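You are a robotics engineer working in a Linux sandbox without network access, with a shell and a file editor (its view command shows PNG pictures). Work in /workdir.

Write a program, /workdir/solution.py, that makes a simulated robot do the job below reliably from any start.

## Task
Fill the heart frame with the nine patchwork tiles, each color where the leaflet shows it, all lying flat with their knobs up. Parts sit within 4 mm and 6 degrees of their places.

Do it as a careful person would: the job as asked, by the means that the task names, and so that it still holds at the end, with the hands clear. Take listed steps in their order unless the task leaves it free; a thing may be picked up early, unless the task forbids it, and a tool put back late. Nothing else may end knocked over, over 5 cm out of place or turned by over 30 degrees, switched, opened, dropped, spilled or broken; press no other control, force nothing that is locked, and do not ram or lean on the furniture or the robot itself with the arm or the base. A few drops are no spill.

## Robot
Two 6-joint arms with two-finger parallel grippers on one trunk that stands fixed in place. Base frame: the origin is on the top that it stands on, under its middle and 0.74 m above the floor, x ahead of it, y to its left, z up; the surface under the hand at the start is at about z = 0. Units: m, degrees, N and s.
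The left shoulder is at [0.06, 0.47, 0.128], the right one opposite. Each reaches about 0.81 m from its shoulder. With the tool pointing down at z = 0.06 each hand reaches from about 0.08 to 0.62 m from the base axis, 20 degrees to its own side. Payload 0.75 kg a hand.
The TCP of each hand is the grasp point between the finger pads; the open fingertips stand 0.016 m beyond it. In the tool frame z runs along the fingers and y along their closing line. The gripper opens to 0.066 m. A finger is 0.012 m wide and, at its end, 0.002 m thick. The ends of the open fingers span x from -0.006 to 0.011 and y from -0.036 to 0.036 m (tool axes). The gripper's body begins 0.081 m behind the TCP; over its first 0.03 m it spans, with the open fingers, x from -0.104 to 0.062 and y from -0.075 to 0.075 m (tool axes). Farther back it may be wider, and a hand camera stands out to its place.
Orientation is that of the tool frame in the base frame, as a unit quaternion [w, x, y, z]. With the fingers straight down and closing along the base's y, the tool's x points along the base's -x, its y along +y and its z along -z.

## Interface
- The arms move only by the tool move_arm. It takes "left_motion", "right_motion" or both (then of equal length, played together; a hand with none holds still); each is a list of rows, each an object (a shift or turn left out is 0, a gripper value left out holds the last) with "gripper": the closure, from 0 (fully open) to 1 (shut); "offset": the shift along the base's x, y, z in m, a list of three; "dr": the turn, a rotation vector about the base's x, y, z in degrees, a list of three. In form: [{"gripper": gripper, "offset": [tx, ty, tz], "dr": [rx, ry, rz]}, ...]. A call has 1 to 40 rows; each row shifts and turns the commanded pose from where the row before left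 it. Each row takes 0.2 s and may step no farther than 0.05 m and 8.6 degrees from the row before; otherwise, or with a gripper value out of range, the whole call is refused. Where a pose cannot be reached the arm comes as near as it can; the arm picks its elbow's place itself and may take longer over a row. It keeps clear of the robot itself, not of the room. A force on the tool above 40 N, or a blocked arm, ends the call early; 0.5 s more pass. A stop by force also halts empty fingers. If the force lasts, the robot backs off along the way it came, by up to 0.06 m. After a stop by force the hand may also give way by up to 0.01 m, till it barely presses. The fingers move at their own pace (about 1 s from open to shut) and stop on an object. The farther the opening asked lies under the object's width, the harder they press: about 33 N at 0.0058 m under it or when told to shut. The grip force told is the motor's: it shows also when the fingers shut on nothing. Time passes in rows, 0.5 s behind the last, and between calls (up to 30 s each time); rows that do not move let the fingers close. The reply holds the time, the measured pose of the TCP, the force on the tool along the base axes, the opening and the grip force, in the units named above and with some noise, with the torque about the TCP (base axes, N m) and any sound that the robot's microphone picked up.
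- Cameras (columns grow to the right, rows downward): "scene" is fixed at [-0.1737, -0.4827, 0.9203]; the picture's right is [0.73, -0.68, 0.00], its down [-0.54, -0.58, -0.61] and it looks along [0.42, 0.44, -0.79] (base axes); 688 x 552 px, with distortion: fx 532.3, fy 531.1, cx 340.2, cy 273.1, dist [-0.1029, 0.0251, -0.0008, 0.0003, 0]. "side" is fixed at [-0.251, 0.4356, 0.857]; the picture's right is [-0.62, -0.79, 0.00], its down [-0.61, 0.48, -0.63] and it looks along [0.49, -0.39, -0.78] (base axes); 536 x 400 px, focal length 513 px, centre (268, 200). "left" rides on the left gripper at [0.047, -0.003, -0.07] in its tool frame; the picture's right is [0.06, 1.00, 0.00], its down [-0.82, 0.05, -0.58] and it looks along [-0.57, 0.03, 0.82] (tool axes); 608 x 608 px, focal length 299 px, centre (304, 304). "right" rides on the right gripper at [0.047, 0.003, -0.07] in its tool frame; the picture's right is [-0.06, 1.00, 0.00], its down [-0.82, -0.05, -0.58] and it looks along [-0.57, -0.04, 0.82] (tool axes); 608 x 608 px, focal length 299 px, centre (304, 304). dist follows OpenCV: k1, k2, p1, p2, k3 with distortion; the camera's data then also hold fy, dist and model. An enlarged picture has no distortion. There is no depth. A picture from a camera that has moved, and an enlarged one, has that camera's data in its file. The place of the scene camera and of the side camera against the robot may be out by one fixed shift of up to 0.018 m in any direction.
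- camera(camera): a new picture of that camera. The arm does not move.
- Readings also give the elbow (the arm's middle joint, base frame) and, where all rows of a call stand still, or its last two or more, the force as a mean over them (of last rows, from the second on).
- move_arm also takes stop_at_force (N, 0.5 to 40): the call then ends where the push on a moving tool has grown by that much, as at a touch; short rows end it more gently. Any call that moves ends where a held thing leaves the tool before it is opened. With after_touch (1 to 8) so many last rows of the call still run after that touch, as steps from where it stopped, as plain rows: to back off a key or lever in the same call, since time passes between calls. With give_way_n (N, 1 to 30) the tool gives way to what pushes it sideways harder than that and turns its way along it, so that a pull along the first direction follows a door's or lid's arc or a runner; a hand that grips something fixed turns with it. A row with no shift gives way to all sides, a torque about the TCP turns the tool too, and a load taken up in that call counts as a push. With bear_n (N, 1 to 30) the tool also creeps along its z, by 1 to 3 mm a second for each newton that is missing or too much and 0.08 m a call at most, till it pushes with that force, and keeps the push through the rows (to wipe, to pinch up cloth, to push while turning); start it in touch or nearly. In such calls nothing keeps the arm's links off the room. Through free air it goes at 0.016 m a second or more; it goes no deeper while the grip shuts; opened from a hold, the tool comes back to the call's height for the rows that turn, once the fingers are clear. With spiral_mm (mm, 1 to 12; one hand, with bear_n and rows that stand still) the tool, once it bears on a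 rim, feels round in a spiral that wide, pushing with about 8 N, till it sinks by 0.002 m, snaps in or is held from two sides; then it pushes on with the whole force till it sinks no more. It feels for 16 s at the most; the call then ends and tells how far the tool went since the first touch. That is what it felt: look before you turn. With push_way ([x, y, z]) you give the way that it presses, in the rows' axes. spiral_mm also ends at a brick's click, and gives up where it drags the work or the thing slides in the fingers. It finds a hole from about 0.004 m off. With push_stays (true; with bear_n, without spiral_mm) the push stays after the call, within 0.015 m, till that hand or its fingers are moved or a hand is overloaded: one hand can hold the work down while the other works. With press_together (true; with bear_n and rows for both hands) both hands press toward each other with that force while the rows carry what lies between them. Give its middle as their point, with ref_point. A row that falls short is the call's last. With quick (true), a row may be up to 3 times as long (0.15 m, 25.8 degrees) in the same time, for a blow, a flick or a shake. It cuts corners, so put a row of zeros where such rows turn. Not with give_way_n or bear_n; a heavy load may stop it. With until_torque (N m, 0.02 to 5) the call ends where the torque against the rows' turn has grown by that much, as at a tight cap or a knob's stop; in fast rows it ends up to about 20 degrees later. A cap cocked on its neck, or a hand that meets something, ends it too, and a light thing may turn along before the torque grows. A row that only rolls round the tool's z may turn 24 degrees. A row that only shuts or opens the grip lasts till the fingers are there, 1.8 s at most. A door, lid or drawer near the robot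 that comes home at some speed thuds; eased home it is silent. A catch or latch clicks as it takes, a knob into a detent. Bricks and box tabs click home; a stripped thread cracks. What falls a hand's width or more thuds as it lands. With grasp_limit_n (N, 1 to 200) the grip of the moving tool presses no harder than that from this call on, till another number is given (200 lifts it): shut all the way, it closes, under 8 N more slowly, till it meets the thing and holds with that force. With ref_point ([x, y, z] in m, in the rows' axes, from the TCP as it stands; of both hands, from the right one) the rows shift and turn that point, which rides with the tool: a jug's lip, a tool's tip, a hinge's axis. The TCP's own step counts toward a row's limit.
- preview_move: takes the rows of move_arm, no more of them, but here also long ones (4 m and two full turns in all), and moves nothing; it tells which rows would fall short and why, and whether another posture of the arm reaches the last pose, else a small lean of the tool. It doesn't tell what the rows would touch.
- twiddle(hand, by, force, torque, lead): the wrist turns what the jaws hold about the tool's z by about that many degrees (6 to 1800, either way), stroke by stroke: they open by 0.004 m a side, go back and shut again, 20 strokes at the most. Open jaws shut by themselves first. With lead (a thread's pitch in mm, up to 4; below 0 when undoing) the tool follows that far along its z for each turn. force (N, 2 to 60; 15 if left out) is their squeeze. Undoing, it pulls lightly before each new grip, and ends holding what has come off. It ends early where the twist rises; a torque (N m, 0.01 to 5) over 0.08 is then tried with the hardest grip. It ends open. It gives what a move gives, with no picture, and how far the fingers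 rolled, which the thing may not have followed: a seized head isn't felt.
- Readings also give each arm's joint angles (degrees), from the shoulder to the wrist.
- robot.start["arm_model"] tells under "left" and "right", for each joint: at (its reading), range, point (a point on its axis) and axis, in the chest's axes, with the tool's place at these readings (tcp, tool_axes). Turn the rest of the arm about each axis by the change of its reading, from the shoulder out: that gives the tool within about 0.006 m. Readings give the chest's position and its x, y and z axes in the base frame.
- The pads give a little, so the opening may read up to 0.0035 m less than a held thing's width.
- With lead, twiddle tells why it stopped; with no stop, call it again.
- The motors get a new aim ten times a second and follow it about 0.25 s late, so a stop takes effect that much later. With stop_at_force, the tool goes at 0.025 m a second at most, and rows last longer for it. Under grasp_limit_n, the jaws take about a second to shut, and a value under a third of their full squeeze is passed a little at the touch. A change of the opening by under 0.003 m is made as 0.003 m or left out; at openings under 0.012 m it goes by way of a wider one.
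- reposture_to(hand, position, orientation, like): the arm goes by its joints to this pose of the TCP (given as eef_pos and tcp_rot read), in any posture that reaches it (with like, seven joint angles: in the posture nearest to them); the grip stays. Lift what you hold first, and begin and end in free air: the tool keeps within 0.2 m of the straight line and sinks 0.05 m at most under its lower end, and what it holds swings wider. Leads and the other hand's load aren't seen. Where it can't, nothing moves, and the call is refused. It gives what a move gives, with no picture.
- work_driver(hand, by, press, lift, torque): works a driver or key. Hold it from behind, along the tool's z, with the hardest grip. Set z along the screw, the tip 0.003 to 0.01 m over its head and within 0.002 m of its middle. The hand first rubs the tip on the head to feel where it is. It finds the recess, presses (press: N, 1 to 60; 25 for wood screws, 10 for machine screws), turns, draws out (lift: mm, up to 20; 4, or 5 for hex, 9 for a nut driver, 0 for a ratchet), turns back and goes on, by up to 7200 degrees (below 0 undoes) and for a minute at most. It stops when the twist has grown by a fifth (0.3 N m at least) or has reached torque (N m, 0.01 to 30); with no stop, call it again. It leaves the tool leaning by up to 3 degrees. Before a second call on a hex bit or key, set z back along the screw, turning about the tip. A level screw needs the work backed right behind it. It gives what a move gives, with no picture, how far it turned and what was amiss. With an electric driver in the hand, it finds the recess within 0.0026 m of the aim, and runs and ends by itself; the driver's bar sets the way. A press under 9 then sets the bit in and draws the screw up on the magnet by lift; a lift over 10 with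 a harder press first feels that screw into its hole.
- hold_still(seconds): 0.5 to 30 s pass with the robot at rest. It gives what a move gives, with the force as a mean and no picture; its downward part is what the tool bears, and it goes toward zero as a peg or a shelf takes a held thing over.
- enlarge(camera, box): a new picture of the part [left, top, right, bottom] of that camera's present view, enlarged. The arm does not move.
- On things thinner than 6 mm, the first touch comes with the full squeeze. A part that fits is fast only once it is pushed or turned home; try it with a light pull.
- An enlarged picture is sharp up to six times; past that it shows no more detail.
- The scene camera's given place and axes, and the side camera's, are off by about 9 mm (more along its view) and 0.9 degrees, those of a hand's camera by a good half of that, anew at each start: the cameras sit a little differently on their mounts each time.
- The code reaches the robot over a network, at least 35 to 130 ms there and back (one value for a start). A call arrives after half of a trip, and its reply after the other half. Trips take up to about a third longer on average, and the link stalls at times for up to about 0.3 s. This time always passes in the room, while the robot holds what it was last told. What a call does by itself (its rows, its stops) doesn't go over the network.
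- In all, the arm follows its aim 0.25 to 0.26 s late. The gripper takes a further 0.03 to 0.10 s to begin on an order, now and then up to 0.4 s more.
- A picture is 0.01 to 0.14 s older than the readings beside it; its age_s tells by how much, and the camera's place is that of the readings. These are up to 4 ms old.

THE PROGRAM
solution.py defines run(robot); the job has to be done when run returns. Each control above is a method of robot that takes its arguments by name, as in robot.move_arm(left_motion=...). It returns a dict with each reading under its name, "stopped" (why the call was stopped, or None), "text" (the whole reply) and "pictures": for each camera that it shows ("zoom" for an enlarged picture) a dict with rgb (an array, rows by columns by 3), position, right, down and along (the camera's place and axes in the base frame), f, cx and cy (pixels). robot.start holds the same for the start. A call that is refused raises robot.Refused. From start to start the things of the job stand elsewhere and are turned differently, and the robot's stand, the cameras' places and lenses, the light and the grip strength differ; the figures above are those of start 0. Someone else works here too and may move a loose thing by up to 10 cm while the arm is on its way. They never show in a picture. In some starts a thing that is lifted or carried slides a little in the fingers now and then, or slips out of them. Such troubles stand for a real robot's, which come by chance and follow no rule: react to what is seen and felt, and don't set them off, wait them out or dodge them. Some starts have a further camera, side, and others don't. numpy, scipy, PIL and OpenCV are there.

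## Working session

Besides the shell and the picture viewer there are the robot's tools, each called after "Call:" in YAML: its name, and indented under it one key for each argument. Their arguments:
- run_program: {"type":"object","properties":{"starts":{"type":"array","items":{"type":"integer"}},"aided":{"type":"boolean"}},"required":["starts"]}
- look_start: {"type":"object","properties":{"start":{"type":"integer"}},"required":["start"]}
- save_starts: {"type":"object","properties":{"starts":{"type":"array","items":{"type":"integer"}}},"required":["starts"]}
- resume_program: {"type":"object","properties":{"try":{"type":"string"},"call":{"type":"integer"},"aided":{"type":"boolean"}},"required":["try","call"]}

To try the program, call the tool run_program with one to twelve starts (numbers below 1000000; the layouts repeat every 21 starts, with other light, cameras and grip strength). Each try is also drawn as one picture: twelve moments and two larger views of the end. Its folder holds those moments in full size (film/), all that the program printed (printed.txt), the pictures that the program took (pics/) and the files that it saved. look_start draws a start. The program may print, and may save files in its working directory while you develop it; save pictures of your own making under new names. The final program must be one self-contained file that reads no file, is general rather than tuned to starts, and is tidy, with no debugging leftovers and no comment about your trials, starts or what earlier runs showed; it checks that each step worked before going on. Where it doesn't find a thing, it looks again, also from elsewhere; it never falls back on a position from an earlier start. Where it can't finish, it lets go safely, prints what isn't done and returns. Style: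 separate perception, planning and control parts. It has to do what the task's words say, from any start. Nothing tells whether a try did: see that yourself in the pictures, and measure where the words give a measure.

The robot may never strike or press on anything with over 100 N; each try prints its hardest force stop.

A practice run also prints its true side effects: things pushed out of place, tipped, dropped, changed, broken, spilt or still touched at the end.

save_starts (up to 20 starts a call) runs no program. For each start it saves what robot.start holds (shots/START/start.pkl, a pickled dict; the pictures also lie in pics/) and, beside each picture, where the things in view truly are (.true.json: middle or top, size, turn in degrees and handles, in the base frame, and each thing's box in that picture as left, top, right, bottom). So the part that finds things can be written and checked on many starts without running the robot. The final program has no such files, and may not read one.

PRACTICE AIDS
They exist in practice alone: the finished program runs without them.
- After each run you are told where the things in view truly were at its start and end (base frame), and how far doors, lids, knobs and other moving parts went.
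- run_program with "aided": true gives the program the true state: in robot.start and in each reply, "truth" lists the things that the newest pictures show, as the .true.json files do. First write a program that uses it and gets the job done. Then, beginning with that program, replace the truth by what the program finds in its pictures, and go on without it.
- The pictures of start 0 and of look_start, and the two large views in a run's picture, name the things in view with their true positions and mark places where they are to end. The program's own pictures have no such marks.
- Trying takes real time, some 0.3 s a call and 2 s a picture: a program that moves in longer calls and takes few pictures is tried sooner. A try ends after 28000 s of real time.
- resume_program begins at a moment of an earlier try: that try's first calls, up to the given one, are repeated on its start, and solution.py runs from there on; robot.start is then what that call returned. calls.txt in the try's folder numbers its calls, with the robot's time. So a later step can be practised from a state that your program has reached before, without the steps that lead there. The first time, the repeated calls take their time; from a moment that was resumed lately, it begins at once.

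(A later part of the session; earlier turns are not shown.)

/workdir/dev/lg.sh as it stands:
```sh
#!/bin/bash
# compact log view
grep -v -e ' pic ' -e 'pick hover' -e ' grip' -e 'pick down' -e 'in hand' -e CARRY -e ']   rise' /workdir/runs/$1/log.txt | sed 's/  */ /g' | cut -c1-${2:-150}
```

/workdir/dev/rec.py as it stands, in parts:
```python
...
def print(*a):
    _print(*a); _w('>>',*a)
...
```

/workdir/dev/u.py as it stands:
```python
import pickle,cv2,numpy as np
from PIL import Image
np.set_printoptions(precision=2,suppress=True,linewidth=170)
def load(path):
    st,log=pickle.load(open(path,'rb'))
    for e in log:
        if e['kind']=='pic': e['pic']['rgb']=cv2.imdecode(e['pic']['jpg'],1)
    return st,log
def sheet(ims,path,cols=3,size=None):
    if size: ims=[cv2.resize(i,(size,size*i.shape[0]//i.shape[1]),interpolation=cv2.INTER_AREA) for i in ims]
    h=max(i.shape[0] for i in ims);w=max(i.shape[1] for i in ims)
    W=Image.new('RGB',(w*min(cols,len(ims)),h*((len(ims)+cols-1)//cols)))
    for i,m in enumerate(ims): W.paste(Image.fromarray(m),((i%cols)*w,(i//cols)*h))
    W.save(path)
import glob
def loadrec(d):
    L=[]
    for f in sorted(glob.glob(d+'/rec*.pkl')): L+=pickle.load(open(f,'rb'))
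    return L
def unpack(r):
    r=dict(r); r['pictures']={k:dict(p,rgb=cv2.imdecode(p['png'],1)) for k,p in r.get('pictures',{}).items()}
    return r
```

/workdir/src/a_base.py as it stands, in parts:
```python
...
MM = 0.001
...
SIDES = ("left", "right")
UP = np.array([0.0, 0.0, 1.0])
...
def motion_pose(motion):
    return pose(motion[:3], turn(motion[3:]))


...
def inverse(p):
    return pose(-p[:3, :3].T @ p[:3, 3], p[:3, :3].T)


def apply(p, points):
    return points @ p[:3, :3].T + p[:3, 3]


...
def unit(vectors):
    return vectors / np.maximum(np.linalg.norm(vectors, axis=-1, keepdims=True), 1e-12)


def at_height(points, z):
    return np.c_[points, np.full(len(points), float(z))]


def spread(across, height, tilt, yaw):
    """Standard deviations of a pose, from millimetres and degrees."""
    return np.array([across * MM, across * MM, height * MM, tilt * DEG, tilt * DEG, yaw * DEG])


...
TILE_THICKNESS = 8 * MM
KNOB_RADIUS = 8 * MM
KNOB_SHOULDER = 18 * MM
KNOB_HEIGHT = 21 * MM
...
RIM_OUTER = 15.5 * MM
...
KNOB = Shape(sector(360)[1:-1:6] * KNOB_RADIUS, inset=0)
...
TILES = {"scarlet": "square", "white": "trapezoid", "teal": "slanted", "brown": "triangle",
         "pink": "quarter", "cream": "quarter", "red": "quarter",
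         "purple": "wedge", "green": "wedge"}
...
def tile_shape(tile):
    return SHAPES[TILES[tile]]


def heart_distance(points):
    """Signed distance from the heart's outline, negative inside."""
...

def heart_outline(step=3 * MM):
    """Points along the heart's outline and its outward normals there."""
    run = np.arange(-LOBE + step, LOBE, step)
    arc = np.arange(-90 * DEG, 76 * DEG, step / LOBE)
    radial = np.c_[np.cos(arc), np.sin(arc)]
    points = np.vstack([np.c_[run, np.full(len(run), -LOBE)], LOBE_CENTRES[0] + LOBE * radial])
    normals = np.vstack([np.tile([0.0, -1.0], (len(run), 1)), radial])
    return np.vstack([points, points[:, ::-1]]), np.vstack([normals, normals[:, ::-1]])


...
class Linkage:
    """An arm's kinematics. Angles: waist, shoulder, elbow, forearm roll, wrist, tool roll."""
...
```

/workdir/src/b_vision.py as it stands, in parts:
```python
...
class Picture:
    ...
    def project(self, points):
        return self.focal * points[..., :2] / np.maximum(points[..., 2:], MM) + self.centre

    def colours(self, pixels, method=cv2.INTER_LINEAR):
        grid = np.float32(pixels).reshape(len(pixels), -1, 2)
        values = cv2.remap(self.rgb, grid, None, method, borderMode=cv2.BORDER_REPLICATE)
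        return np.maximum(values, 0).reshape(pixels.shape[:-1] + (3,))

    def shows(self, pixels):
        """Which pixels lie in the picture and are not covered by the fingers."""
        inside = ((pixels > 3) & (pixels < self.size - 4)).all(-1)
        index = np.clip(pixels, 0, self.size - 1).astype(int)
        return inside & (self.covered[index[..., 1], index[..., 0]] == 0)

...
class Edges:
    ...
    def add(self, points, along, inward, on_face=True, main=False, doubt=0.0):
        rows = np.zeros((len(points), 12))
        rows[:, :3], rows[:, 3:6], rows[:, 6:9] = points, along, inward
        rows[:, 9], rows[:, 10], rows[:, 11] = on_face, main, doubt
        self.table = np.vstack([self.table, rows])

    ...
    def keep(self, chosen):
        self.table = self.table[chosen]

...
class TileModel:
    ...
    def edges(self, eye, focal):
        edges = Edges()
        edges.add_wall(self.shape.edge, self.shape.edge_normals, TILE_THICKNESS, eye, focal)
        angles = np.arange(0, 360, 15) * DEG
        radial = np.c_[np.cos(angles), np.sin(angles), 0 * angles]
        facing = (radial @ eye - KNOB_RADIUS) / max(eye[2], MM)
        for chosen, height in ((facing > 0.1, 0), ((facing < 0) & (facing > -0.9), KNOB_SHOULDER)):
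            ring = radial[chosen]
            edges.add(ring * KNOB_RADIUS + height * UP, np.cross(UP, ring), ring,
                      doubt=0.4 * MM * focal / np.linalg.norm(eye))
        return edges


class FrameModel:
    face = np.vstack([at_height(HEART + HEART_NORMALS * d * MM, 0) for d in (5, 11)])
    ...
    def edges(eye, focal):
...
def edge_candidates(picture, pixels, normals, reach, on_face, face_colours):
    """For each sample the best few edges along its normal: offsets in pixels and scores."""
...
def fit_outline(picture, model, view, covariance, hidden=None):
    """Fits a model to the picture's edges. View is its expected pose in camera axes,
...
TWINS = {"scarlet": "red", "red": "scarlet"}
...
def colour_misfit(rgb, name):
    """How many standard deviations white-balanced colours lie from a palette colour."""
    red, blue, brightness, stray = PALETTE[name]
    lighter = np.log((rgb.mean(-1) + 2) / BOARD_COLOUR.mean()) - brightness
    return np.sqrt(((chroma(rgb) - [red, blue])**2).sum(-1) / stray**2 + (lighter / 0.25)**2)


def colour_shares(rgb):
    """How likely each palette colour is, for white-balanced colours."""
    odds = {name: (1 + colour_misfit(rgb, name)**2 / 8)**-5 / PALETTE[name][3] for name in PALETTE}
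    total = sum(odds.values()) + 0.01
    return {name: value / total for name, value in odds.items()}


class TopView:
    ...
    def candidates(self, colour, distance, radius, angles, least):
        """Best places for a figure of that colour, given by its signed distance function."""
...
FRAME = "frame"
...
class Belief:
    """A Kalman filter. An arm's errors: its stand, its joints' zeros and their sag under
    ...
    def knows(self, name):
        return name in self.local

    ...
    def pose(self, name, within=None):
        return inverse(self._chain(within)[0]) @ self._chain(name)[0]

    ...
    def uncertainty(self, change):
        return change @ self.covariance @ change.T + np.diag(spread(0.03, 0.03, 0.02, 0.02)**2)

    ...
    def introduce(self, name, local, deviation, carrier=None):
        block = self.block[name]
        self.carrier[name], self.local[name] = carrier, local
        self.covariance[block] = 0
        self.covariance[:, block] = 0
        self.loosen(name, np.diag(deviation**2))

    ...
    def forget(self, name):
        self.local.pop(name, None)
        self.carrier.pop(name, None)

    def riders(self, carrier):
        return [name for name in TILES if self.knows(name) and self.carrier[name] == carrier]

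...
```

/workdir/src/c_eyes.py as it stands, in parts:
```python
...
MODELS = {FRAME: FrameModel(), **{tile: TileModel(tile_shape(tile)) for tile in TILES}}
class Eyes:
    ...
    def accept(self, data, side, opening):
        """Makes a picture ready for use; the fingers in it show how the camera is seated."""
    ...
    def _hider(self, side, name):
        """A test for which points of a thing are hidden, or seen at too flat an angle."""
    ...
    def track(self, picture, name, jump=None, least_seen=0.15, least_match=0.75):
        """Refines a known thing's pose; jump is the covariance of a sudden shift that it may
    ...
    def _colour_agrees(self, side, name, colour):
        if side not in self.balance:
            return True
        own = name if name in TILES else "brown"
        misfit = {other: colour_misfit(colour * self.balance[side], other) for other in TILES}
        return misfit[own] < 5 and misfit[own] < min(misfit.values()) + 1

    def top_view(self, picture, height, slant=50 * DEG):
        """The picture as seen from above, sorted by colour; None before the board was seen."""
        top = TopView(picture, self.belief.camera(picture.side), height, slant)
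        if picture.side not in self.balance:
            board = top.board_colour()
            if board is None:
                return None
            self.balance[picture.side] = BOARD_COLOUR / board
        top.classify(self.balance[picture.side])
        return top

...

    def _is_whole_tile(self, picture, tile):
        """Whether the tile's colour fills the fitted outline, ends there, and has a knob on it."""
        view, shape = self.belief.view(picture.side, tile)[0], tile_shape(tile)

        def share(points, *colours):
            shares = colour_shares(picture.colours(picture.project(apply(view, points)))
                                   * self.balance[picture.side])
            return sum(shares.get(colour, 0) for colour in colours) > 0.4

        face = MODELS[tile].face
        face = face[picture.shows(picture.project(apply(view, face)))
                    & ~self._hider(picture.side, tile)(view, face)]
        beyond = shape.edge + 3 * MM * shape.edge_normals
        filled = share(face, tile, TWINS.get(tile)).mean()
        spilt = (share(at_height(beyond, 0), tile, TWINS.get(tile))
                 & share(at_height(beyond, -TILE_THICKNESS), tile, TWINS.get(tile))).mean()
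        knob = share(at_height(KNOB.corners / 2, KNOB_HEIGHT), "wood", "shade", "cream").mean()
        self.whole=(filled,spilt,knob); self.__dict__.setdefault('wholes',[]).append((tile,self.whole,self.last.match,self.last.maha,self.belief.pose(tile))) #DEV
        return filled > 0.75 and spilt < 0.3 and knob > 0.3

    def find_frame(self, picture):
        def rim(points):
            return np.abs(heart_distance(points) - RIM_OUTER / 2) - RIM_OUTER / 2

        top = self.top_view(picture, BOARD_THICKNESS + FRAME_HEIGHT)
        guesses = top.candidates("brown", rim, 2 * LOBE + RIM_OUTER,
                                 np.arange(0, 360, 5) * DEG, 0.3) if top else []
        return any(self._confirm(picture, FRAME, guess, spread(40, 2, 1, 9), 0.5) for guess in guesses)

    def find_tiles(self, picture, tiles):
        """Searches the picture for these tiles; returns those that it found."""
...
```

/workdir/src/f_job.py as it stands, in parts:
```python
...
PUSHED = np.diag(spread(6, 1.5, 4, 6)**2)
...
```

```bash
cd /workdir && dev/lg.sh 010_start3 | grep -v found | awk '/STATE/{s=$0;next}{print}END{print s}' | head -90; for s in 1 3 6; do grep -o -e '![a-z]*:[0-9/.Jj]*' -e ' [a-z]*:[0-9/]*J[0-9.]*' runs/010_start$s/log.txt | tr '\n' ' '; echo; done; cat runs/010_start11/log.txt | head -5; grep -B4 -A3 'frame is not' runs/010_start6/log.txt
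```

```text
[15] leaflet ('scarlet', 'white', 'teal', 'brown', 'pink', 'cream', 'red', 'purple', 'green') [512.5 35.0 0.0]
[15] PICK scarlet right 0.0 lean 0.0 True [ 287.9 -201.3 17.4] 1.0
>> Setback: the scarlet tile is not where it was
[27] PICK scarlet right 0.2 lean 4.0 True [ 288.0 -201.3 18.1] 1.2
[41] hover [-2.6 0.3 17.5 -0.2 0.9 0.2] room -0.7 of 2.0 [1.3 0.9 0.5]
[43] hover [-0.2 -0.0 12.0 0.0 -0.1 0.0] room 1.8 of 2.0 [1.0 1.3 0.8]
[46] in? [ 1.1 0.7 0.0 -0.1 -0.9 -0.1] rise 0.6 [0.7 2.3 5.9]
[48] settle [-0.1 0.6 2.4] -0.1 rise 2.6 [0.0 0.5 0.3]
[53] PICK white left 0.3 lean 4.0 True [480.5 355.7 17.1] 0.4
[68] hover [ 1.9 1.9 17.3 0.3 0.9 0.5] room -0.1 of 2.1 [ 1.4 -4.8 -0.3]
[70] hover [ 0.7 -0.1 19.3 0.0 -0.6 -0.4] room 1.8 of 2.1 [ 0.8 -1.5 1.6]
[72] in? [ 1.2 0.1 2.0 0.1 -0.7 -0.1] rise 2.5 [ 0.1 -0.2 0.9]
[74] settle [-1.7 1.3 1.0] -0.1 rise 1.1 [-2.0 3.2 -0.3]
[76] settle [-0.3 -0.2 1.9] -0.4 rise 1.9 [-2.1 4.2 0.2]
[81] PICK teal right 0.7 lean -8.0 True [ 177.9 -248.0 17.7] 1.7
[98] hover [-2.3 0.2 4.4 1.0 -1.0 -0.0] room 0.3 of 2.0 [1.4 3.4 1.1]
[100] hover [ 0.1 -1.0 15.5 1.0 0.7 0.0] room 2.5 of 2.0 [1.8 3.7 0.0]
[103] in? [ 0.8 -1.5 0.4 0.4 0.3 0.3] rise 0.7 [-0.4 0.4 0.6]
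[105] settle [-1.1 -1.3 1.1] -0.9 rise 1.8 [1.1 3.0 0.2]
[107] settle [-0.3 0.8 4.0] 0.4 rise 4.2 [-1.5 -2.0 -0.7]
[109] settle [ 0.6 0.1 -0.5] -0.1 rise 0.3 [ 0.5 -0.9 5.1]
[114] PICK brown left 0.0 lean 0.0 True [196.8 236.5 17.8] 0.4
[131] hover [-0.3 -1.5 25.6 0.3 0.3 0.2] room 1.5 of 2.1 [ 0.9 -0.4 2.0]
[133] hover [-0.4 1.6 12.3 -0.0 0.0 -0.0] room 1.6 of 2.1 [ 1.0 -0.5 1.3]
[135] in? [-0.8 1.1 1.9 0.0 -0.2 -0.0] rise 2.1 [0.8 0.6 0.8]
[137] settle [-0.3 1.0 1.3] -0.2 rise 1.8 [ 0.5 1.0 -2.5]
[139] settle [ 0.3 -0.6 0.1] -0.4 rise 0.5 [ 1.3 -0.6 5.9]
[144] PICK white right 0.0 lean 0.0 True [332.0 -30.2 37.5] 0.1
[160] hover [ 0.9 -1.2 26.3 -0.0 -0.1 0.1] room 0.2 of 1.4 [0.6 0.9 1.0]
[162] hover [-1.0 1.9 18.4 0.5 0.3 0.2] room -0.7 of 1.4 [0.0 1.0 0.7]
[164] hover [-0.0 -1.6 11.1 -0.4 -0.1 0.1] room -0.1 of 1.4 [0.7 2.3 0.3]
[166] hover [ 0.3 0.5 15.9 0.0 0.1 0.1] room 1.3 of 1.4 [1.3 1.3 0.7]
[168] in? [ 0.1 1.0 0.9 0.2 0.2 -0.1] rise 1.1 [0.8 0.1 1.4]
[170] settle [-0.5 0.2 0.4] -0.3 rise 0.4 [0.9 1.5 4.3]
[175] PICK pink right 2.5 lean 0.0 False [ 454.6 -323.4 19.0] 0.7
[191] put down 22.1 15.3 [186.4 -73.7 16.8]
[193] PICK pink left 0.0 lean 0.0 True [186.4 -73.7 16.8] 1.3
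[208] hover [ 0.2 1.4 28.6 -0.3 -0.3 0.3] room -0.2 of 0.3 [ 1.3 -0.1 1.2]
[210] hover [ 0.6 1.5 11.5 0.2 0.1 -0.0] room -0.5 of 0.3 [ 0.5 -1.7 0.2]
[212] hover [ 0.3 0.2 15.7 -0.1 0.1 -0.2] room 0.1 of 0.3 [ 0.6 -0.3 0.9]
[214] in? [ 0.3 0.1 0.4 0.0 0.1 -0.2] rise 0.5 [-0.3 -0.3 7.4]
[216] settle [0.0 0.0 0.4] -0.9 rise 0.5 [0.6 0.3 3.6]
[221] PICK cream left 0.0 lean 0.0 True [237.3 338.1 18.0] 0.2
[235] hover [ 0.4 -0.8 12.0 0.0 0.8 0.1] room -0.4 of 0.5 [ 2.2 -2.7 1.1]
[237] hover [ 0.2 0.9 16.1 0.0 -0.1 0.3] room -0.4 of 0.2 [ 2.5 -2.4 1.3]
[239] hover [ 1.0 -0.1 15.0 0.1 -0.3 0.1] room -0.2 of 0.3 [ 1.5 -1.4 1.3]
[242] in? [ 1.7 -1.2 3.9 4.3 -6.4 0.9] rise 7.7 [-3.2 3.2 11.9]
[244] in? [-0.7 -0.2 3.6 1.0 -1.0 -0.9] rise 4.3 [-3.2 2.9 -0.9]
[246] settle [-0.6 -1.4 4.3] -0.6 rise 4.9 [-4.9 5.7 -0.9]
[248] settle [0.3 0.5 0.6] -0.8 rise 1.1 [ 0.7 -0.6 1.4]
[253] PICK red left 2.5 lean 0.0 False [335.1 329.5 18.0] 0.1
[269] put down 18.0 10.7 [188.7 -65.7 17.3]
[271] PICK red right 0.0 lean 0.0 True [188.7 -65.7 17.3] 0.5
[286] hover [ 1.3 -2.3 14.7 -2.6 -0.3 0.6] room -1.0 of 0.6 [3.6 3.7 0.3]
[288] hover [-0.4 1.9 24.4 0.7 0.1 0.2] room -0.8 of 0.6 [1.2 1.3 1.4]
[290] hover [ 1.0 1.4 18.7 0.5 0.0 0.0] room -0.9 of 0.6 [0.5 1.0 0.7]
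[292] hover [ 0.7 0.6 15.2 0.1 -0.0 -0.2] room -0.1 of 0.7 [2.0 1.1 1.4]
[295] in? [-0.3 0.5 4.1 5.5 -1.9 -0.4] rise 7.3 [-2.3 -2.7 12.8]
[297] in? [-1.3 -1.4 -0.2 -1.2 0.0 -0.3] rise 0.5 [-1.5 -2.1 3.9]
[299] settle [-0.2 -1.1 1.1] 0.5 rise 1.6 [-4.2 -5.0 -0.1]
[301] settle [-0.9 0.4 -0.1] 1.5 rise 0.6 [-1.7 -1.9 0.7]
[303] settle [ 0.1 -0.5 -0.1] 0.9 rise 0.5 [2.2 2.8 4.9]
[308] PICK purple left 2.5 lean 0.0 False [322.8 195.6 18.0] 0.1
[323] put down 14.9 8.7 [187.8 -66.0 16.3]
[325] PICK purple right 0.0 lean 0.0 True [187.8 -66.0 16.3] 0.1
[343] hover [-2.0 0.5 26.2 -0.3 1.0 -0.0] room -0.1 of 1.6 [0.1 0.7 2.2]
[345] hover [ 0.1 0.2 13.1 0.0 -0.4 0.2] room 1.4 of 1.6 [ 0.6 -0.4 1.7]
[347] in? [ 1.3 0.5 0.7 -0.4 -0.4 0.1] rise 1.0 [0.6 1.2 5.5]
[349] settle [ 1.5 -0.3 0.7] -0.5 rise 0.9 [1.7 1.7 4.1]
[351] settle [-0.7 -0.3 0.4] 0.6 rise 0.5 [-1.0 -1.3 0.4]
[356] PICK green right 0.0 lean 0.0 True [ 418.7 -207.6 18.1] 0.3
[371] hover [ 0.1 -1.0 26.4 0.7 0.3 -0.1] room 0.1 of 0.8 [0.4 0.5 1.1]
[373] hover [-0.6 0.9 16.7 -0.1 0.1 0.0] room -0.2 of 0.8 [0.2 0.7 1.4]
[375] hover [-1.1 0.8 14.2 -0.1 -0.1 0.0] room -0.5 of 0.8 [-0.7 -1.1 1.6]
[377] hover [-0.2 -1.6 13.1 -0.2 0.1 0.1] room -0.4 of 0.8 [ 0.1 -0.5 0.8]
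[379] hover [-0.4 0.1 15.6 -0.0 -0.0 0.2] room 0.4 of 0.8 [ 0.0 -0.7 1.1]
[381] in? [ 0.3 -0.3 0.6 0.1 0.1 0.1] rise 0.7 [0.4 0.9 3.0]
[383] settle [ 0.4 -1.8 0.5] 0.1 rise 0.7 [-1.9 -2.9 1.9]
[385] settle [-0.8 0.9 0.3] -0.4 rise 0.3 [0.6 1.4 5.3]
[387] settle [-0.3 0.4 0.5] 0.6 rise 0.6 [-0.3 0.2 1.1]
>> Not done: []
>> wall 877 cpu 58
[392] STATE sca(-1.4 -0.6 -0.6d) whi(-2.4 -0.9 -0.4d) tea(-2.3 -1.7 -0.5d) bro(-0.9 -1.2 -0.4d) pin(-1.1 -0.8 0.1d) cre(0.4 -0.0 -0.9d) red(0.5 1.2 -0
!fra:27/52/1 !fra:27/52/1 !red:65/100/1  whi:66/100/8J1.23  whi:65/100/13J1.70  tea:59/98/27J4.19  tea:58/100/4J1.25  tea:57/100/5J1.17  tea:57/98/3J1.09  tea:57/100/3J1.11  bro:58/98/8J1.17  bro:59/100/5J1.41  pin:66/100/9J1.21  pin:72/100/9J1.39  cre:60/100/21J3.95  cre:59/100/9J1.48  cre:60/100/39J1.93  cre:59/88/8J1.33  cre:60/100/10J2.10  red:69/100/3J1.08  red:63/98/4J1.25  red:63/98/6J1.16  red:63/98/4J1.30  red:65/100/10J2.65  red:65/96/10J2.54 !sca:90/81/2  pur:57/100/10J2.87  pur:69/93/10J2.41 !red:91/79/1 !red:69/78/1  pur:69/100/12J1.86 !red:69/78/0  pur:69/100/5J1.51  gre:57/100/8J1.40 
!sca:67/100/1  sca:58/100/8J2.13  sca:60/100/7J1.51  whi:63/100/12J1.78  whi:63/100/7J1.69  tea:62/97/5J1.33  tea:63/98/21J3.44  tea:60/100/12J2.89  tea:62/97/11J2.07  bro:68/92/14J1.76  bro:69/100/6J1.66  whi:52/100/10J1.47  pin:63/94/2J1.11  pin:62/100/11J1.99  cre:72/100/5J1.10  cre:68/98/32J2.84  cre:70/100/9J2.00  cre:69/100/5J1.18  cre:70/100/7J2.13  red:65/96/4J1.08  red:55/100/30J2.92  red:51/100/10J2.55  red:54/97/7J1.48  red:50/100/10J2.96  red:55/100/16J3.98  pur:92/100/4J1.09  pur:65/100/4J1.26  pur:63/100/3J1.19  gre:91/100/4J1.14  gre:55/100/4J1.17  gre:53/100/3J1.16 
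!tea:100/74/2  sca:66/100/10J1.68  sca:65/100/17J3.91  sca:65/100/13J3.22  sca:65/100/9J2.15 !fra:10/73/2 !gre:82/80/1  whi:53/100/9J1.49  tea:52/98/5J1.08  tea:53/100/5J1.33  tea:42/100/8J1.18  bro:65/100/5J1.20 !tea:62/84/1  bro:64/100/7J1.67  bro:64/98/10J3.01  pin:62/96/4J1.15  pin:62/100/9J1.28  pin:62/100/2J1.10  cre:66/100/3J1.12  cre:54/100/8J1.34  cre:54/100/6J1.68  cre:54/100/6J1.66 !whi:61/75/0  cre:53/100/7J2.32 !whi:62/78/0  red:69/98/4J1.11  red:63/100/9J1.90  red:63/100/3J1.17 !bro:91/79/1  pur:68/100/3J1.12  pur:44/100/3J1.17  pur:44/100/3J1.24  pur:44/100/1J1.10  pur:44/100/3J1.44  pur:43/100/2J1.14  gre:100/100/6J2.33  gre:82/100/4J1.16  gre:47/96/5J1.13  gre:44/100/7J1.84 
[3]     pic 
[3] found scarlet [ 311.1 -219.4   16.2] 1.2
[3] found pink [ 423.7 -343.5   17.3] 2.6
[3] found green [ 253.3 -351.6   18.2] 2.9
[5]     pic sca:100/100/1
[57]     pic whi:52/100/0
[57]   in hand [ 0.3  0.3  0.6 -0.3 -0.1  0.1]
[57]  CARRY white 0.0 True [ 38.9 -15.6  -0.5]
[59]     pic whi:52/100/1 !fra:10/73/2
>> Setback: the frame is not where it was
[63]     pic pin:91/100/1 !gre:82/80/1
[65]     pic pur:94/96/0
[65] found frame [270.8  27.3  37.6]
```

```bash
cd /workdir && for s in 1 3 6; do grep -e STATE -e ' hover \[.*room' runs/010_start$s/log.txt | awk '/STATE/{print r, $0;next}{for(i=1;i<=NF;i++)if($i=="of")r=$(i+1)}' | sed 's/\[[^]]*\]//g; s/STATE//' | cut -c1-200; done
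```

```text
2.0   sca(-0.1 -1.3 -0.1d)  -48.5
2.1   sca(-1.1 -1.2 -0.3d) whi(-1.6 -1.2 -0.5d)  -48.5
2.0   sca(-1.2 -1.4 -0.1d) whi(-0.3 -1.2 -0.1d) tea(-1.7 -2.1 0.2d)  -48.7
1.8   sca(-0.8 -1.3 -0.0d) whi(-0.1 -1.4 -0.2d) tea(-1.2 -2.5 -0.3d) bro(-0.3 -0.7 -0.3d)  -48.6
1.4   sca(-1.1 -1.2 -0.2d) whi(-0.3 -1.1 -0.2d) tea(-1.4 -2.4 -0.2d) bro(-0.6 -0.6 -0.5d) pin(-0.9 0.4 -0.3d)  -48.6
1.5   sca(-1.3 -1.2 -0.1d) whi(-0.3 -1.3 -0.0d) tea(-0.7 -2.4 -0.4d) bro(-0.3 -0.5 -0.7d) pin(-1.1 -0.8 0.9d) cre(-2.0 1.0 0.4d)  -48.1
1.2   sca(-1.6 -1.3 0.1d) whi(-0.8 -0.9 0.5d) tea(-1.3 -2.2 0.1d) bro(-0.0 -0.6 -1.5d) pin(-1.7 -0.5 1.0d) cre(-2.4 0.8 0.6d) red(-1.6 0.8 0.6d)  -48.2
1.8   sca(-0.7 -1.3 -0.1d) whi(-1.6 -1.1 -0.0d) tea(-1.3 -2.2 0.3d) bro(0.6 -0.5 -1.3d) pin(-1.3 -0.5 1.0d) cre(-1.1 0.6 0.2d) red(-1.1 0.7 0.1d) pur(-2.4 -1.0 0.6d)  -48.0
1.8   sca(-1.1 -1.1 0.1d) whi(-1.8 -1.0 0.1d) tea(-1.7 -1.7 0.1d) bro(-0.2 -0.6 -1.2d) pin(-1.2 -0.7 1.0d) cre(-1.7 1.3 0.6d) red(-1.9 1.6 1.4d) pur(-2.5 -0.9 0.8d) gre(-0.3 1.2 0.3d)  -48.0
2.0   sca(-0.9 -0.1 0.2d)  -46.9
2.1   sca(-1.1 -0.4 -0.1d) whi(-1.6 -1.1 -0.3d)  -47.0
2.0   sca(0.0 -0.9 0.1d) whi(2.9 -0.3 -0.6d) tea(1.3 -1.3 0.0d)  -46.9
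2.1   sca(0.2 -1.3 -0.0d) whi(3.3 -1.1 -0.5d) tea(1.4 -1.5 -0.1d) bro(-0.4 -2.2 -0.3d)  -46.8
1.4   sca(-1.1 -1.2 -0.2d) whi(-1.9 0.6 -0.3d) tea(-1.3 1.2 0.2d) bro(-1.1 -0.2 0.1d)  -46.9
0.3   sca(-1.4 -1.4 -0.2d) whi(-1.9 0.5 -0.4d) tea(-1.4 1.0 0.2d) bro(-1.2 -0.3 0.1d) pin(-0.8 -0.5 -0.6d)  -46.8
0.3   sca(-1.1 -1.0 -0.6d) whi(0.3 -0.4 -2.0d) tea(-1.0 -2.5 -1.5d) bro(-1.1 0.0 0.1d) pin(-0.9 -0.9 0.3d) cre(1.0 -0.1 -0.9d)  -46.6
0.7   sca(-1.0 -1.4 -0.1d) whi(-1.3 -0.8 -0.5d) tea(-2.1 -2.4 -0.5d) bro(-1.3 -0.8 0.5d) pin(-1.7 -1.4 0.8d) cre(-0.3 -0.5 -0.2d) red(1.3 -1.2 -1.1d)  -46.9
1.6   sca(-1.2 -0.7 -0.3d) whi(-2.1 -0.9 -0.4d) tea(-1.9 -1.6 -0.5d) bro(-0.6 0.0 -0.0d) pin(-0.4 -1.0 0.4d) cre(0.9 -0.2 -1.2d) red(2.0 -1.4 -1.2d) pur(-2.4 -1.1 0.4d)  -46.5
0.8   sca(-1.4 -0.6 -0.6d) whi(-2.4 -0.9 -0.4d) tea(-2.3 -1.7 -0.5d) bro(-0.9 -1.2 -0.4d) pin(-1.1 -0.8 0.1d) cre(0.4 -0.0 -0.9d) red(0.5 1.2 -0.2d) pur(-2.2 -1.0 0.6d) gre(-0.6 0.6 0.6d)  -46.7
2.0   sca(0.0 -0.3 -0.3d)  -149.5
2.1   sca(-1.2 -0.4 -0.6d) whi(-2.2 -1.1 -0.4d)  -149.8
2.1   sca(-0.8 -1.3 -0.1d) whi(-0.3 -1.1 -0.6d) tea(-0.6 -2.4 -0.4d)  -149.4
1.9   sca(-0.8 -1.3 -0.2d) whi(0.2 -1.1 -0.6d) tea(-0.5 -2.6 -0.6d) bro(-0.2 -0.9 -0.7d)  -149.5
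1.6   sca(-1.0 -1.3 -0.3d) whi(-0.2 -0.7 -0.7d) tea(-0.7 -2.6 -0.6d) bro(-0.5 -1.0 -0.7d) pin(-1.1 -0.3 -0.1d)  -149.4
1.5   sca(-0.6 -1.4 0.8d) whi(-0.3 -1.2 -0.8d) tea(-0.7 -2.5 -0.6d) bro(-0.3 -0.8 -0.7d) pin(-0.8 -0.1 -0.1d) cre(0.5 -0.8 0.4d)  -149.3
1.0   sca(-0.4 -0.6 -0.2d) whi(-1.2 -0.9 -0.1d) tea(-0.9 -1.6 -0.4d) bro(-0.3 -0.4 -0.7d) pin(-0.7 0.3 -0.4d) cre(0.4 -0.5 0.0d) red(-1.1 1.3 0.8d)  -149.1
1.8   sca(-1.1 -0.8 -0.2d) whi(-2.0 -1.1 -0.2d) tea(-1.5 -1.8 -0.2d) bro(-0.1 -1.3 -0.4d) pin(-1.0 -0.1 -0.3d) cre(1.1 -0.4 -0.4d) red(-0.4 1.0 0.6d) pur(-1.4 -0.5 -0.4d)  -149.2
1.5   sca(-1.1 -1.2 -0.0d) whi(-1.8 -1.2 -0.1d) tea(-1.1 -2.0 0.1d) bro(0.6 -1.2 -0.4d) pin(-0.7 -0.6 0.1d) cre(0.1 -0.4 0.3d) red(-0.8 0.7 0.8d) pur(-1.6 -0.4 -0.1d) gre(0.9 -0.1 0.2d)  -149.4
```

```bash
cd /workdir/dev && cat > replay.py <<'EOF'
from lib import *
def looks(d):
    """yields (n, belief, eyes, picture, snap, truth) for each look of a recorded run"""
    L=loadrec('/workdir/runs/'+d);st=unpack(L[0][2]);links={k:Linkage(st,k) for k in SIDES}
    for i,(n,k,r) in enumerate(L):
        if n!='snap': continue
        def make(r=r,i=i):
            import copy
            B=Belief(st,links);B.__dict__.update(copy.deepcopy(r['belief']));E=Eyes(B);E.balance=dict(r['balance']);E.seated=set(SIDES)
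            rep=L[i-1][2];p=E.accept(list(unpack(rep)['pictures'].values())[0],r['side'],r['opening'])
            return B,E,p,rep.get('truth')
        yield r,make
EOF
cat > t_resid.py <<'EOF'
from replay import *
import collections
R=collections.defaultdict(list);KN=collections.defaultdict(list)
for d in ('010_start1','010_start6'):
  for r,make in list(looks(d))[8::2]:
    B,E,p,tr=make();side=r['side']
    for name in [FRAME,*TILES]:
        if not B.knows(name): continue
        view,ch=B.view(side,name)
        if np.linalg.norm(view[:3,3])>0.2: continue
        hid=E._hider(side,name)
        f=fit_outline(p,MODELS[name],view,B.uncertainty(ch)+np.diag(spread(.5,.001,.01,.5)**2),hid)
        if f.match<0.95 or f.seen<(0.2 if name==FRAME else 0.7): continue
        now=view@motion_pose(p.motion);eye=inverse(now)[:3,3];e=MODELS[name].edges(eye,p.focal)
        e.keep(p.shows(p.project(apply(now,e.points)))&~hid(now,e.points));px=p.project(apply(now,e.points))
        flow=lambda d:(p.project(apply(now,e.points+1e-5*d))-px)/1e-5
        n=unit(flow(e.along))[:,::-1]*[1,-1];n*=np.where((flow(e.inward)*n).sum(1)<0,-1,1)[:,None]
        out=np.cross(e.along,UP);sc=(flow(out)*n).sum(1)*MM
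        face=MODELS[name].face;face=face[p.shows(p.project(apply(now,face)))&~hid(now,face)]
        o,s=edge_candidates(p,px,n,5,e.on_face,p.colours(p.project(apply(now,face))))
        w=s*np.exp(-o**2/18);o=o[np.arange(len(o)),w.argmax(1)]/sc;ok=w.max(1)>.15
        facing=((eye-e.points)*out).sum(1)/eye[2]
        for i in np.nonzero(ok)[0]:
            if name==FRAME: k='frame '+('in ' if heart_distance(e.points[i])<.008 else 'out ')
            else: k='tile '+('seated ' if B.carrier[name]==FRAME else '')
            k+= ('top wall' if facing[i]>.2 else 'top sil' if facing[i]<0 else 'top narrow') if e.main[i] else 'foot' if not e.on_face[i] else 'knobtop' if e.points[i,2]>0 else 'knobbase'
            R[k].append(o[i])
            if 'knob' in k: KN[TILES[name]+k.split()[-1]].append(np.r_[1,out[i,:2],facing[i],o[i]])
for k,v in sorted(R.items()): print(k,len(v),np.percentile(v,[25,50,75]))
for k,v in sorted(KN.items()): v=np.array(v);print(k,len(v),np.linalg.lstsq(v[:,:4],v[:,4],rcond=None)[0])
EOF
python t_resid.py
```

```text
frame in foot 404 [-0.02  0.04  0.1 ]
frame in top narrow 188 [-0.09  0.01  0.1 ]
frame in top sil 347 [-0.02  0.03  0.09]
frame in top wall 731 [-0.09 -0.02  0.05]
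frame out foot 198 [0.02 0.07 0.15]
frame out top narrow 190 [-0.03  0.01  0.07]
frame out top sil 867 [-0.09 -0.02  0.03]
frame out top wall 58 [-0.05 -0.02  0.01]
tile foot 108 [0.04 0.08 0.12]
tile knobbase 233 [-0.78 -0.43  0.23]
tile knobtop 360 [-0.69 -0.46 -0.21]
tile seated knobbase 86 [-0.48 -0.17  0.25]
tile seated knobtop 147 [-0.82 -0.56 -0.35]
tile seated top narrow 159 [-0.05  0.    0.07]
tile seated top sil 676 [-0.02  0.02  0.06]
tile seated top wall 24 [0.05 0.08 0.09]
tile top narrow 701 [-0.08 -0.03  0.02]
tile top sil 1594 [-0.04  0.    0.04]
tile top wall 115 [-0.12 -0.08 -0.06]
quarterknobbase 156 [-0.56  0.13 -0.16  1.22]
quarterknobtop 226 [-0.3   0.07  0.06  0.71]
slantedknobbase 15 [ 0.36  0.03  0.06 -5.96]
slantedknobtop 28 [-0.05  0.06  0.01  1.95]
squareknobbase 18 [-0.44  0.48  0.12 -0.12]
squareknobtop 26 [-0.13 -0.07 -0.05  1.09]
trapezoidknobbase 35 [-0.83 -0.49  0.29  2.83]
trapezoidknobtop 52 [-0.32 -0.1  -0.16  0.85]
triangleknobbase 34 [-0.66 -0.19  0.25  2.45]
triangleknobtop 54 [-0.14  0.02  0.1   1.12]
wedgeknobbase 61 [-0.59  0.    0.24  1.05]
wedgeknobtop 121 [-0.03  0.13  0.08  1.74]
```

```bash
cd /workdir && python - <<'EOF'
p='src/a_base.py';s=open(p).read()
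s=s.replace("KNOB_SHOULDER = 18 * MM","KNOB_SHOULDER = 16.7 * MM")
open(p,'w').write(s)
p='src/b_vision.py';s=open(p).read()
a=s.index("        for chosen, height in ((facing");b=s.index("        return edges\n\n\nclass FrameModel")
s=s[:a]+'''        ring = radial[(facing < 0) & (facing > -0.9)]
        edges.add(ring * KNOB_RADIUS + KNOB_SHOULDER * UP, np.cross(UP, ring), ring,
                  doubt=0.3 * MM * focal / np.linalg.norm(eye))
'''+s[b:]
open(p,'w').write(s)
p='src/c_eyes.py';s=open(p).read()
a=s.index("        own = name if name in TILES");b=s.index("    def top_view")
s=s[:a]+'''        return colour_misfit(colour * self.balance[side], name if name in TILES else "brown") < 5

'''+s[b:]
a=s.index("    def _is_whole_tile");b=s.index("    def find_frame")
s=s[:a]+'''    def _is_whole_tile(self, picture, tile):
        """Whether the tile's colour fills the fitted outline and ends there, and whether
        there is a knob on it that belongs to no other tile."""
        belief, shape = self.belief, tile_shape(tile)
        view, place = belief.view(picture.side, tile)[0], belief.pose(tile)

        def coloured(points, *colours):
            shares = colour_shares(picture.colours(picture.project(apply(view, points)))
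                                   * self.balance[picture.side])
            return sum(shares.get(colour, 0) for colour in colours) > 0.4

        face = MODELS[tile].face
        shown = picture.shows(picture.project(apply(view, face))) & ~self._hider(picture.side, tile)(view, face)
        filled = (coloured(face, tile, TWINS.get(tile)) & shown).sum() / max(shown.sum(), 1)
        beyond = at_height(shape.edge + 3 * MM * shape.edge_normals, 0)
        spilt = (coloured(beyond, tile, TWINS.get(tile))
                 & coloured(beyond - TILE_THICKNESS * UP, tile, TWINS.get(tile)))
        if belief.knows(FRAME):
            spilt &= rim_distance(apply(belief.pose(tile, FRAME), beyond)) > 2 * MM
        knob = coloured(at_height(KNOB.corners / 2, KNOB_HEIGHT), "wood", "shade", "cream").mean()
        alone = all(np.linalg.norm((belief.pose(other) - place)[:3, 3]) > 2 * KNOB_RADIUS
                    for other in TILES if other != tile and belief.knows(other))
        self.whole=(filled,spilt.mean(),knob); self.__dict__.setdefault('wholes',[]).append((tile,self.whole,self.last.match,self.last.maha,self.belief.pose(tile))) #DEV
        return filled > 0.75 and spilt.mean() < (0.15 if tile in TWINS else 0.35) and knob > 0.3 and alone

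'''+s[b:]
s=s.replace('''        def rim(points):
            return np.abs(heart_distance(points) - RIM_OUTER / 2) - RIM_OUTER / 2

''','').replace('top.candidates("brown", rim,','top.candidates("brown", rim_distance,')
open(p,'w').write(s)
p='src/a_base.py';s=open(p).read()
s=s.replace('''def heart_outline(''','''def rim_distance(points):
    """Signed distance from the frame's rim as seen from above, negative on it."""
    return np.abs(heart_distance(points) - RIM_OUTER / 2) - RIM_OUTER / 2


def heart_outline(''')
open(p,'w').write(s)
EOF
cat > dev/t_refind.py <<'EOF'
from replay import *
for d in sys.argv[1:]:
  n=0;ok=0
  for r,make in looks(d):
    if r['opening']<0.06 or r['belief']['carrier'].get(r['tile'])!=FRAME: continue
    B,E,p,tr=make();side=r['side']
    E.track(p,FRAME);seen={};msg=''
    for t in B.riders(FRAME):
        res=E.track(p,t,PUSHED if t==r['tile'] else None,0.3,0.85);seen[t]=E.last.seen
        if res is False: m=E.last.match;res=E.track(p,t,PUSHED,0.3,0.85);msg+=' track %s %.2f->%.2f'%(t,m,E.last.match)
    T={t:B.pose(t) for t in seen};F=B.pose(FRAME);rise=apply(B.local[r['tile']],at_height(tile_shape(r['tile']).corners,0))[:,2].max()*1e3+.5
    for t in seen: B.forget(t)
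    B.forget(FRAME)
    if not E.find_frame(p): msg+=' NOFRAME %.2f/%.2f'%(E.last.seen,E.last.match);B.introduce(FRAME,F,spread(1,1,1,1))
    E.wholes=[];p.fits=[];found=E.find_tiles(p,list(seen))
    for t in seen:
        if t in found:
            e=np.linalg.norm((B.pose(t)-T[t])[:3,3])*1e3
            if e>3: msg+=' err %s %.0f'%(t,e)
        elif seen[t]>0.85: msg+=' miss %s %s %s'%(t,[np.round(w[1],2) for w in E.wholes if w[0]==t][:1],['%.2f/%.2f'%(f.seen,f.match) for k,f,v in p.fits if k==t][:2])
    print(d[-7:],r['n'],'rise %.1f'%rise,msg) if msg or abs(rise)>1 else None
EOF
cd dev; python t_refind.py 010_start1 010_start3 010_start6
```

```text
_start1 75 rise 1.0 
_start1 128 rise 1.8  miss brown [] ['0.88/0.80', '0.88/0.81']
_start1 171 rise 0.6  miss brown [] ['0.97/0.83', '0.75/0.77']
_start1 200 rise 2.0  miss white [] [] miss brown [] ['1.00/0.87', '1.00/0.87'] miss cream [] ['1.00/0.49', '0.90/0.56']
_start1 253 rise 3.0  err brown 10 miss pink [] ['0.97/0.53', '0.98/0.50'] err cream 5
_start1 300 rise 1.0  err cream 5 miss red [array([1.  , 0.2 , 0.25])] ['0.88/0.87', '0.87/0.91']
_start1 329 rise 1.4  miss brown [array([0.99, 0.03, 0.  ])] ['0.84/0.87', '0.85/0.90'] err cream 4 miss red [array([1.  , 0.16, 0.3 ])] ['0.98/0.63', '1.00/0.58']
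_start3 144 rise 1.5 
_start3 175 rise 1.8  err teal 4
_start3 221 rise 1.2  miss brown [array([0.86, 0.14, 0.  ])] ['0.96/0.86', '0.96/0.86']
_start3 253 rise 1.3 
_start3 308 rise 1.0 
_start3 356 rise 0.7  miss red [] ['0.60/0.40', '0.45/0.36'] err purple 3
_start3 392 rise 1.0  miss cream [] ['1.00/0.60', '1.00/0.58'] miss red [array([0.99, 0.16, 0.2 ])] ['1.00/0.53', '1.00/0.52'] err purple 6
_start6 44 rise -0.5  miss scarlet [] []
_start6 81 rise 1.4 
_start6 109 rise 2.2 
_start6 136 rise 0.5  miss brown [array([1.  , 0.13, 0.  ])] ['0.87/0.82', '0.85/0.94']
_start6 166 rise 0.3  miss pink [] ['1.00/0.38', '0.85/0.42']
_start6 199 rise 2.6  err brown 5 miss cream [] ['1.00/0.62', '0.91/0.49']
_start6 227 rise 0.8  miss pink [] ['1.00/0.45', '1.00/0.44'] miss red [] ['1.00/0.55', '0.99/0.55']
_start6 257 rise -0.1  miss brown [] ['0.93/0.83', '0.95/0.85'] miss red [array([1.  , 0.17, 0.2 ])] ['1.00/0.57', '0.94/0.60']
_start6 289 rise 0.6  miss pink [] ['1.00/0.47', '1.00/0.50'] miss cream [] ['0.94/0.60', '0.99/0.49'] miss red [] ['0.91/0.49', '0.88/0.49']
```

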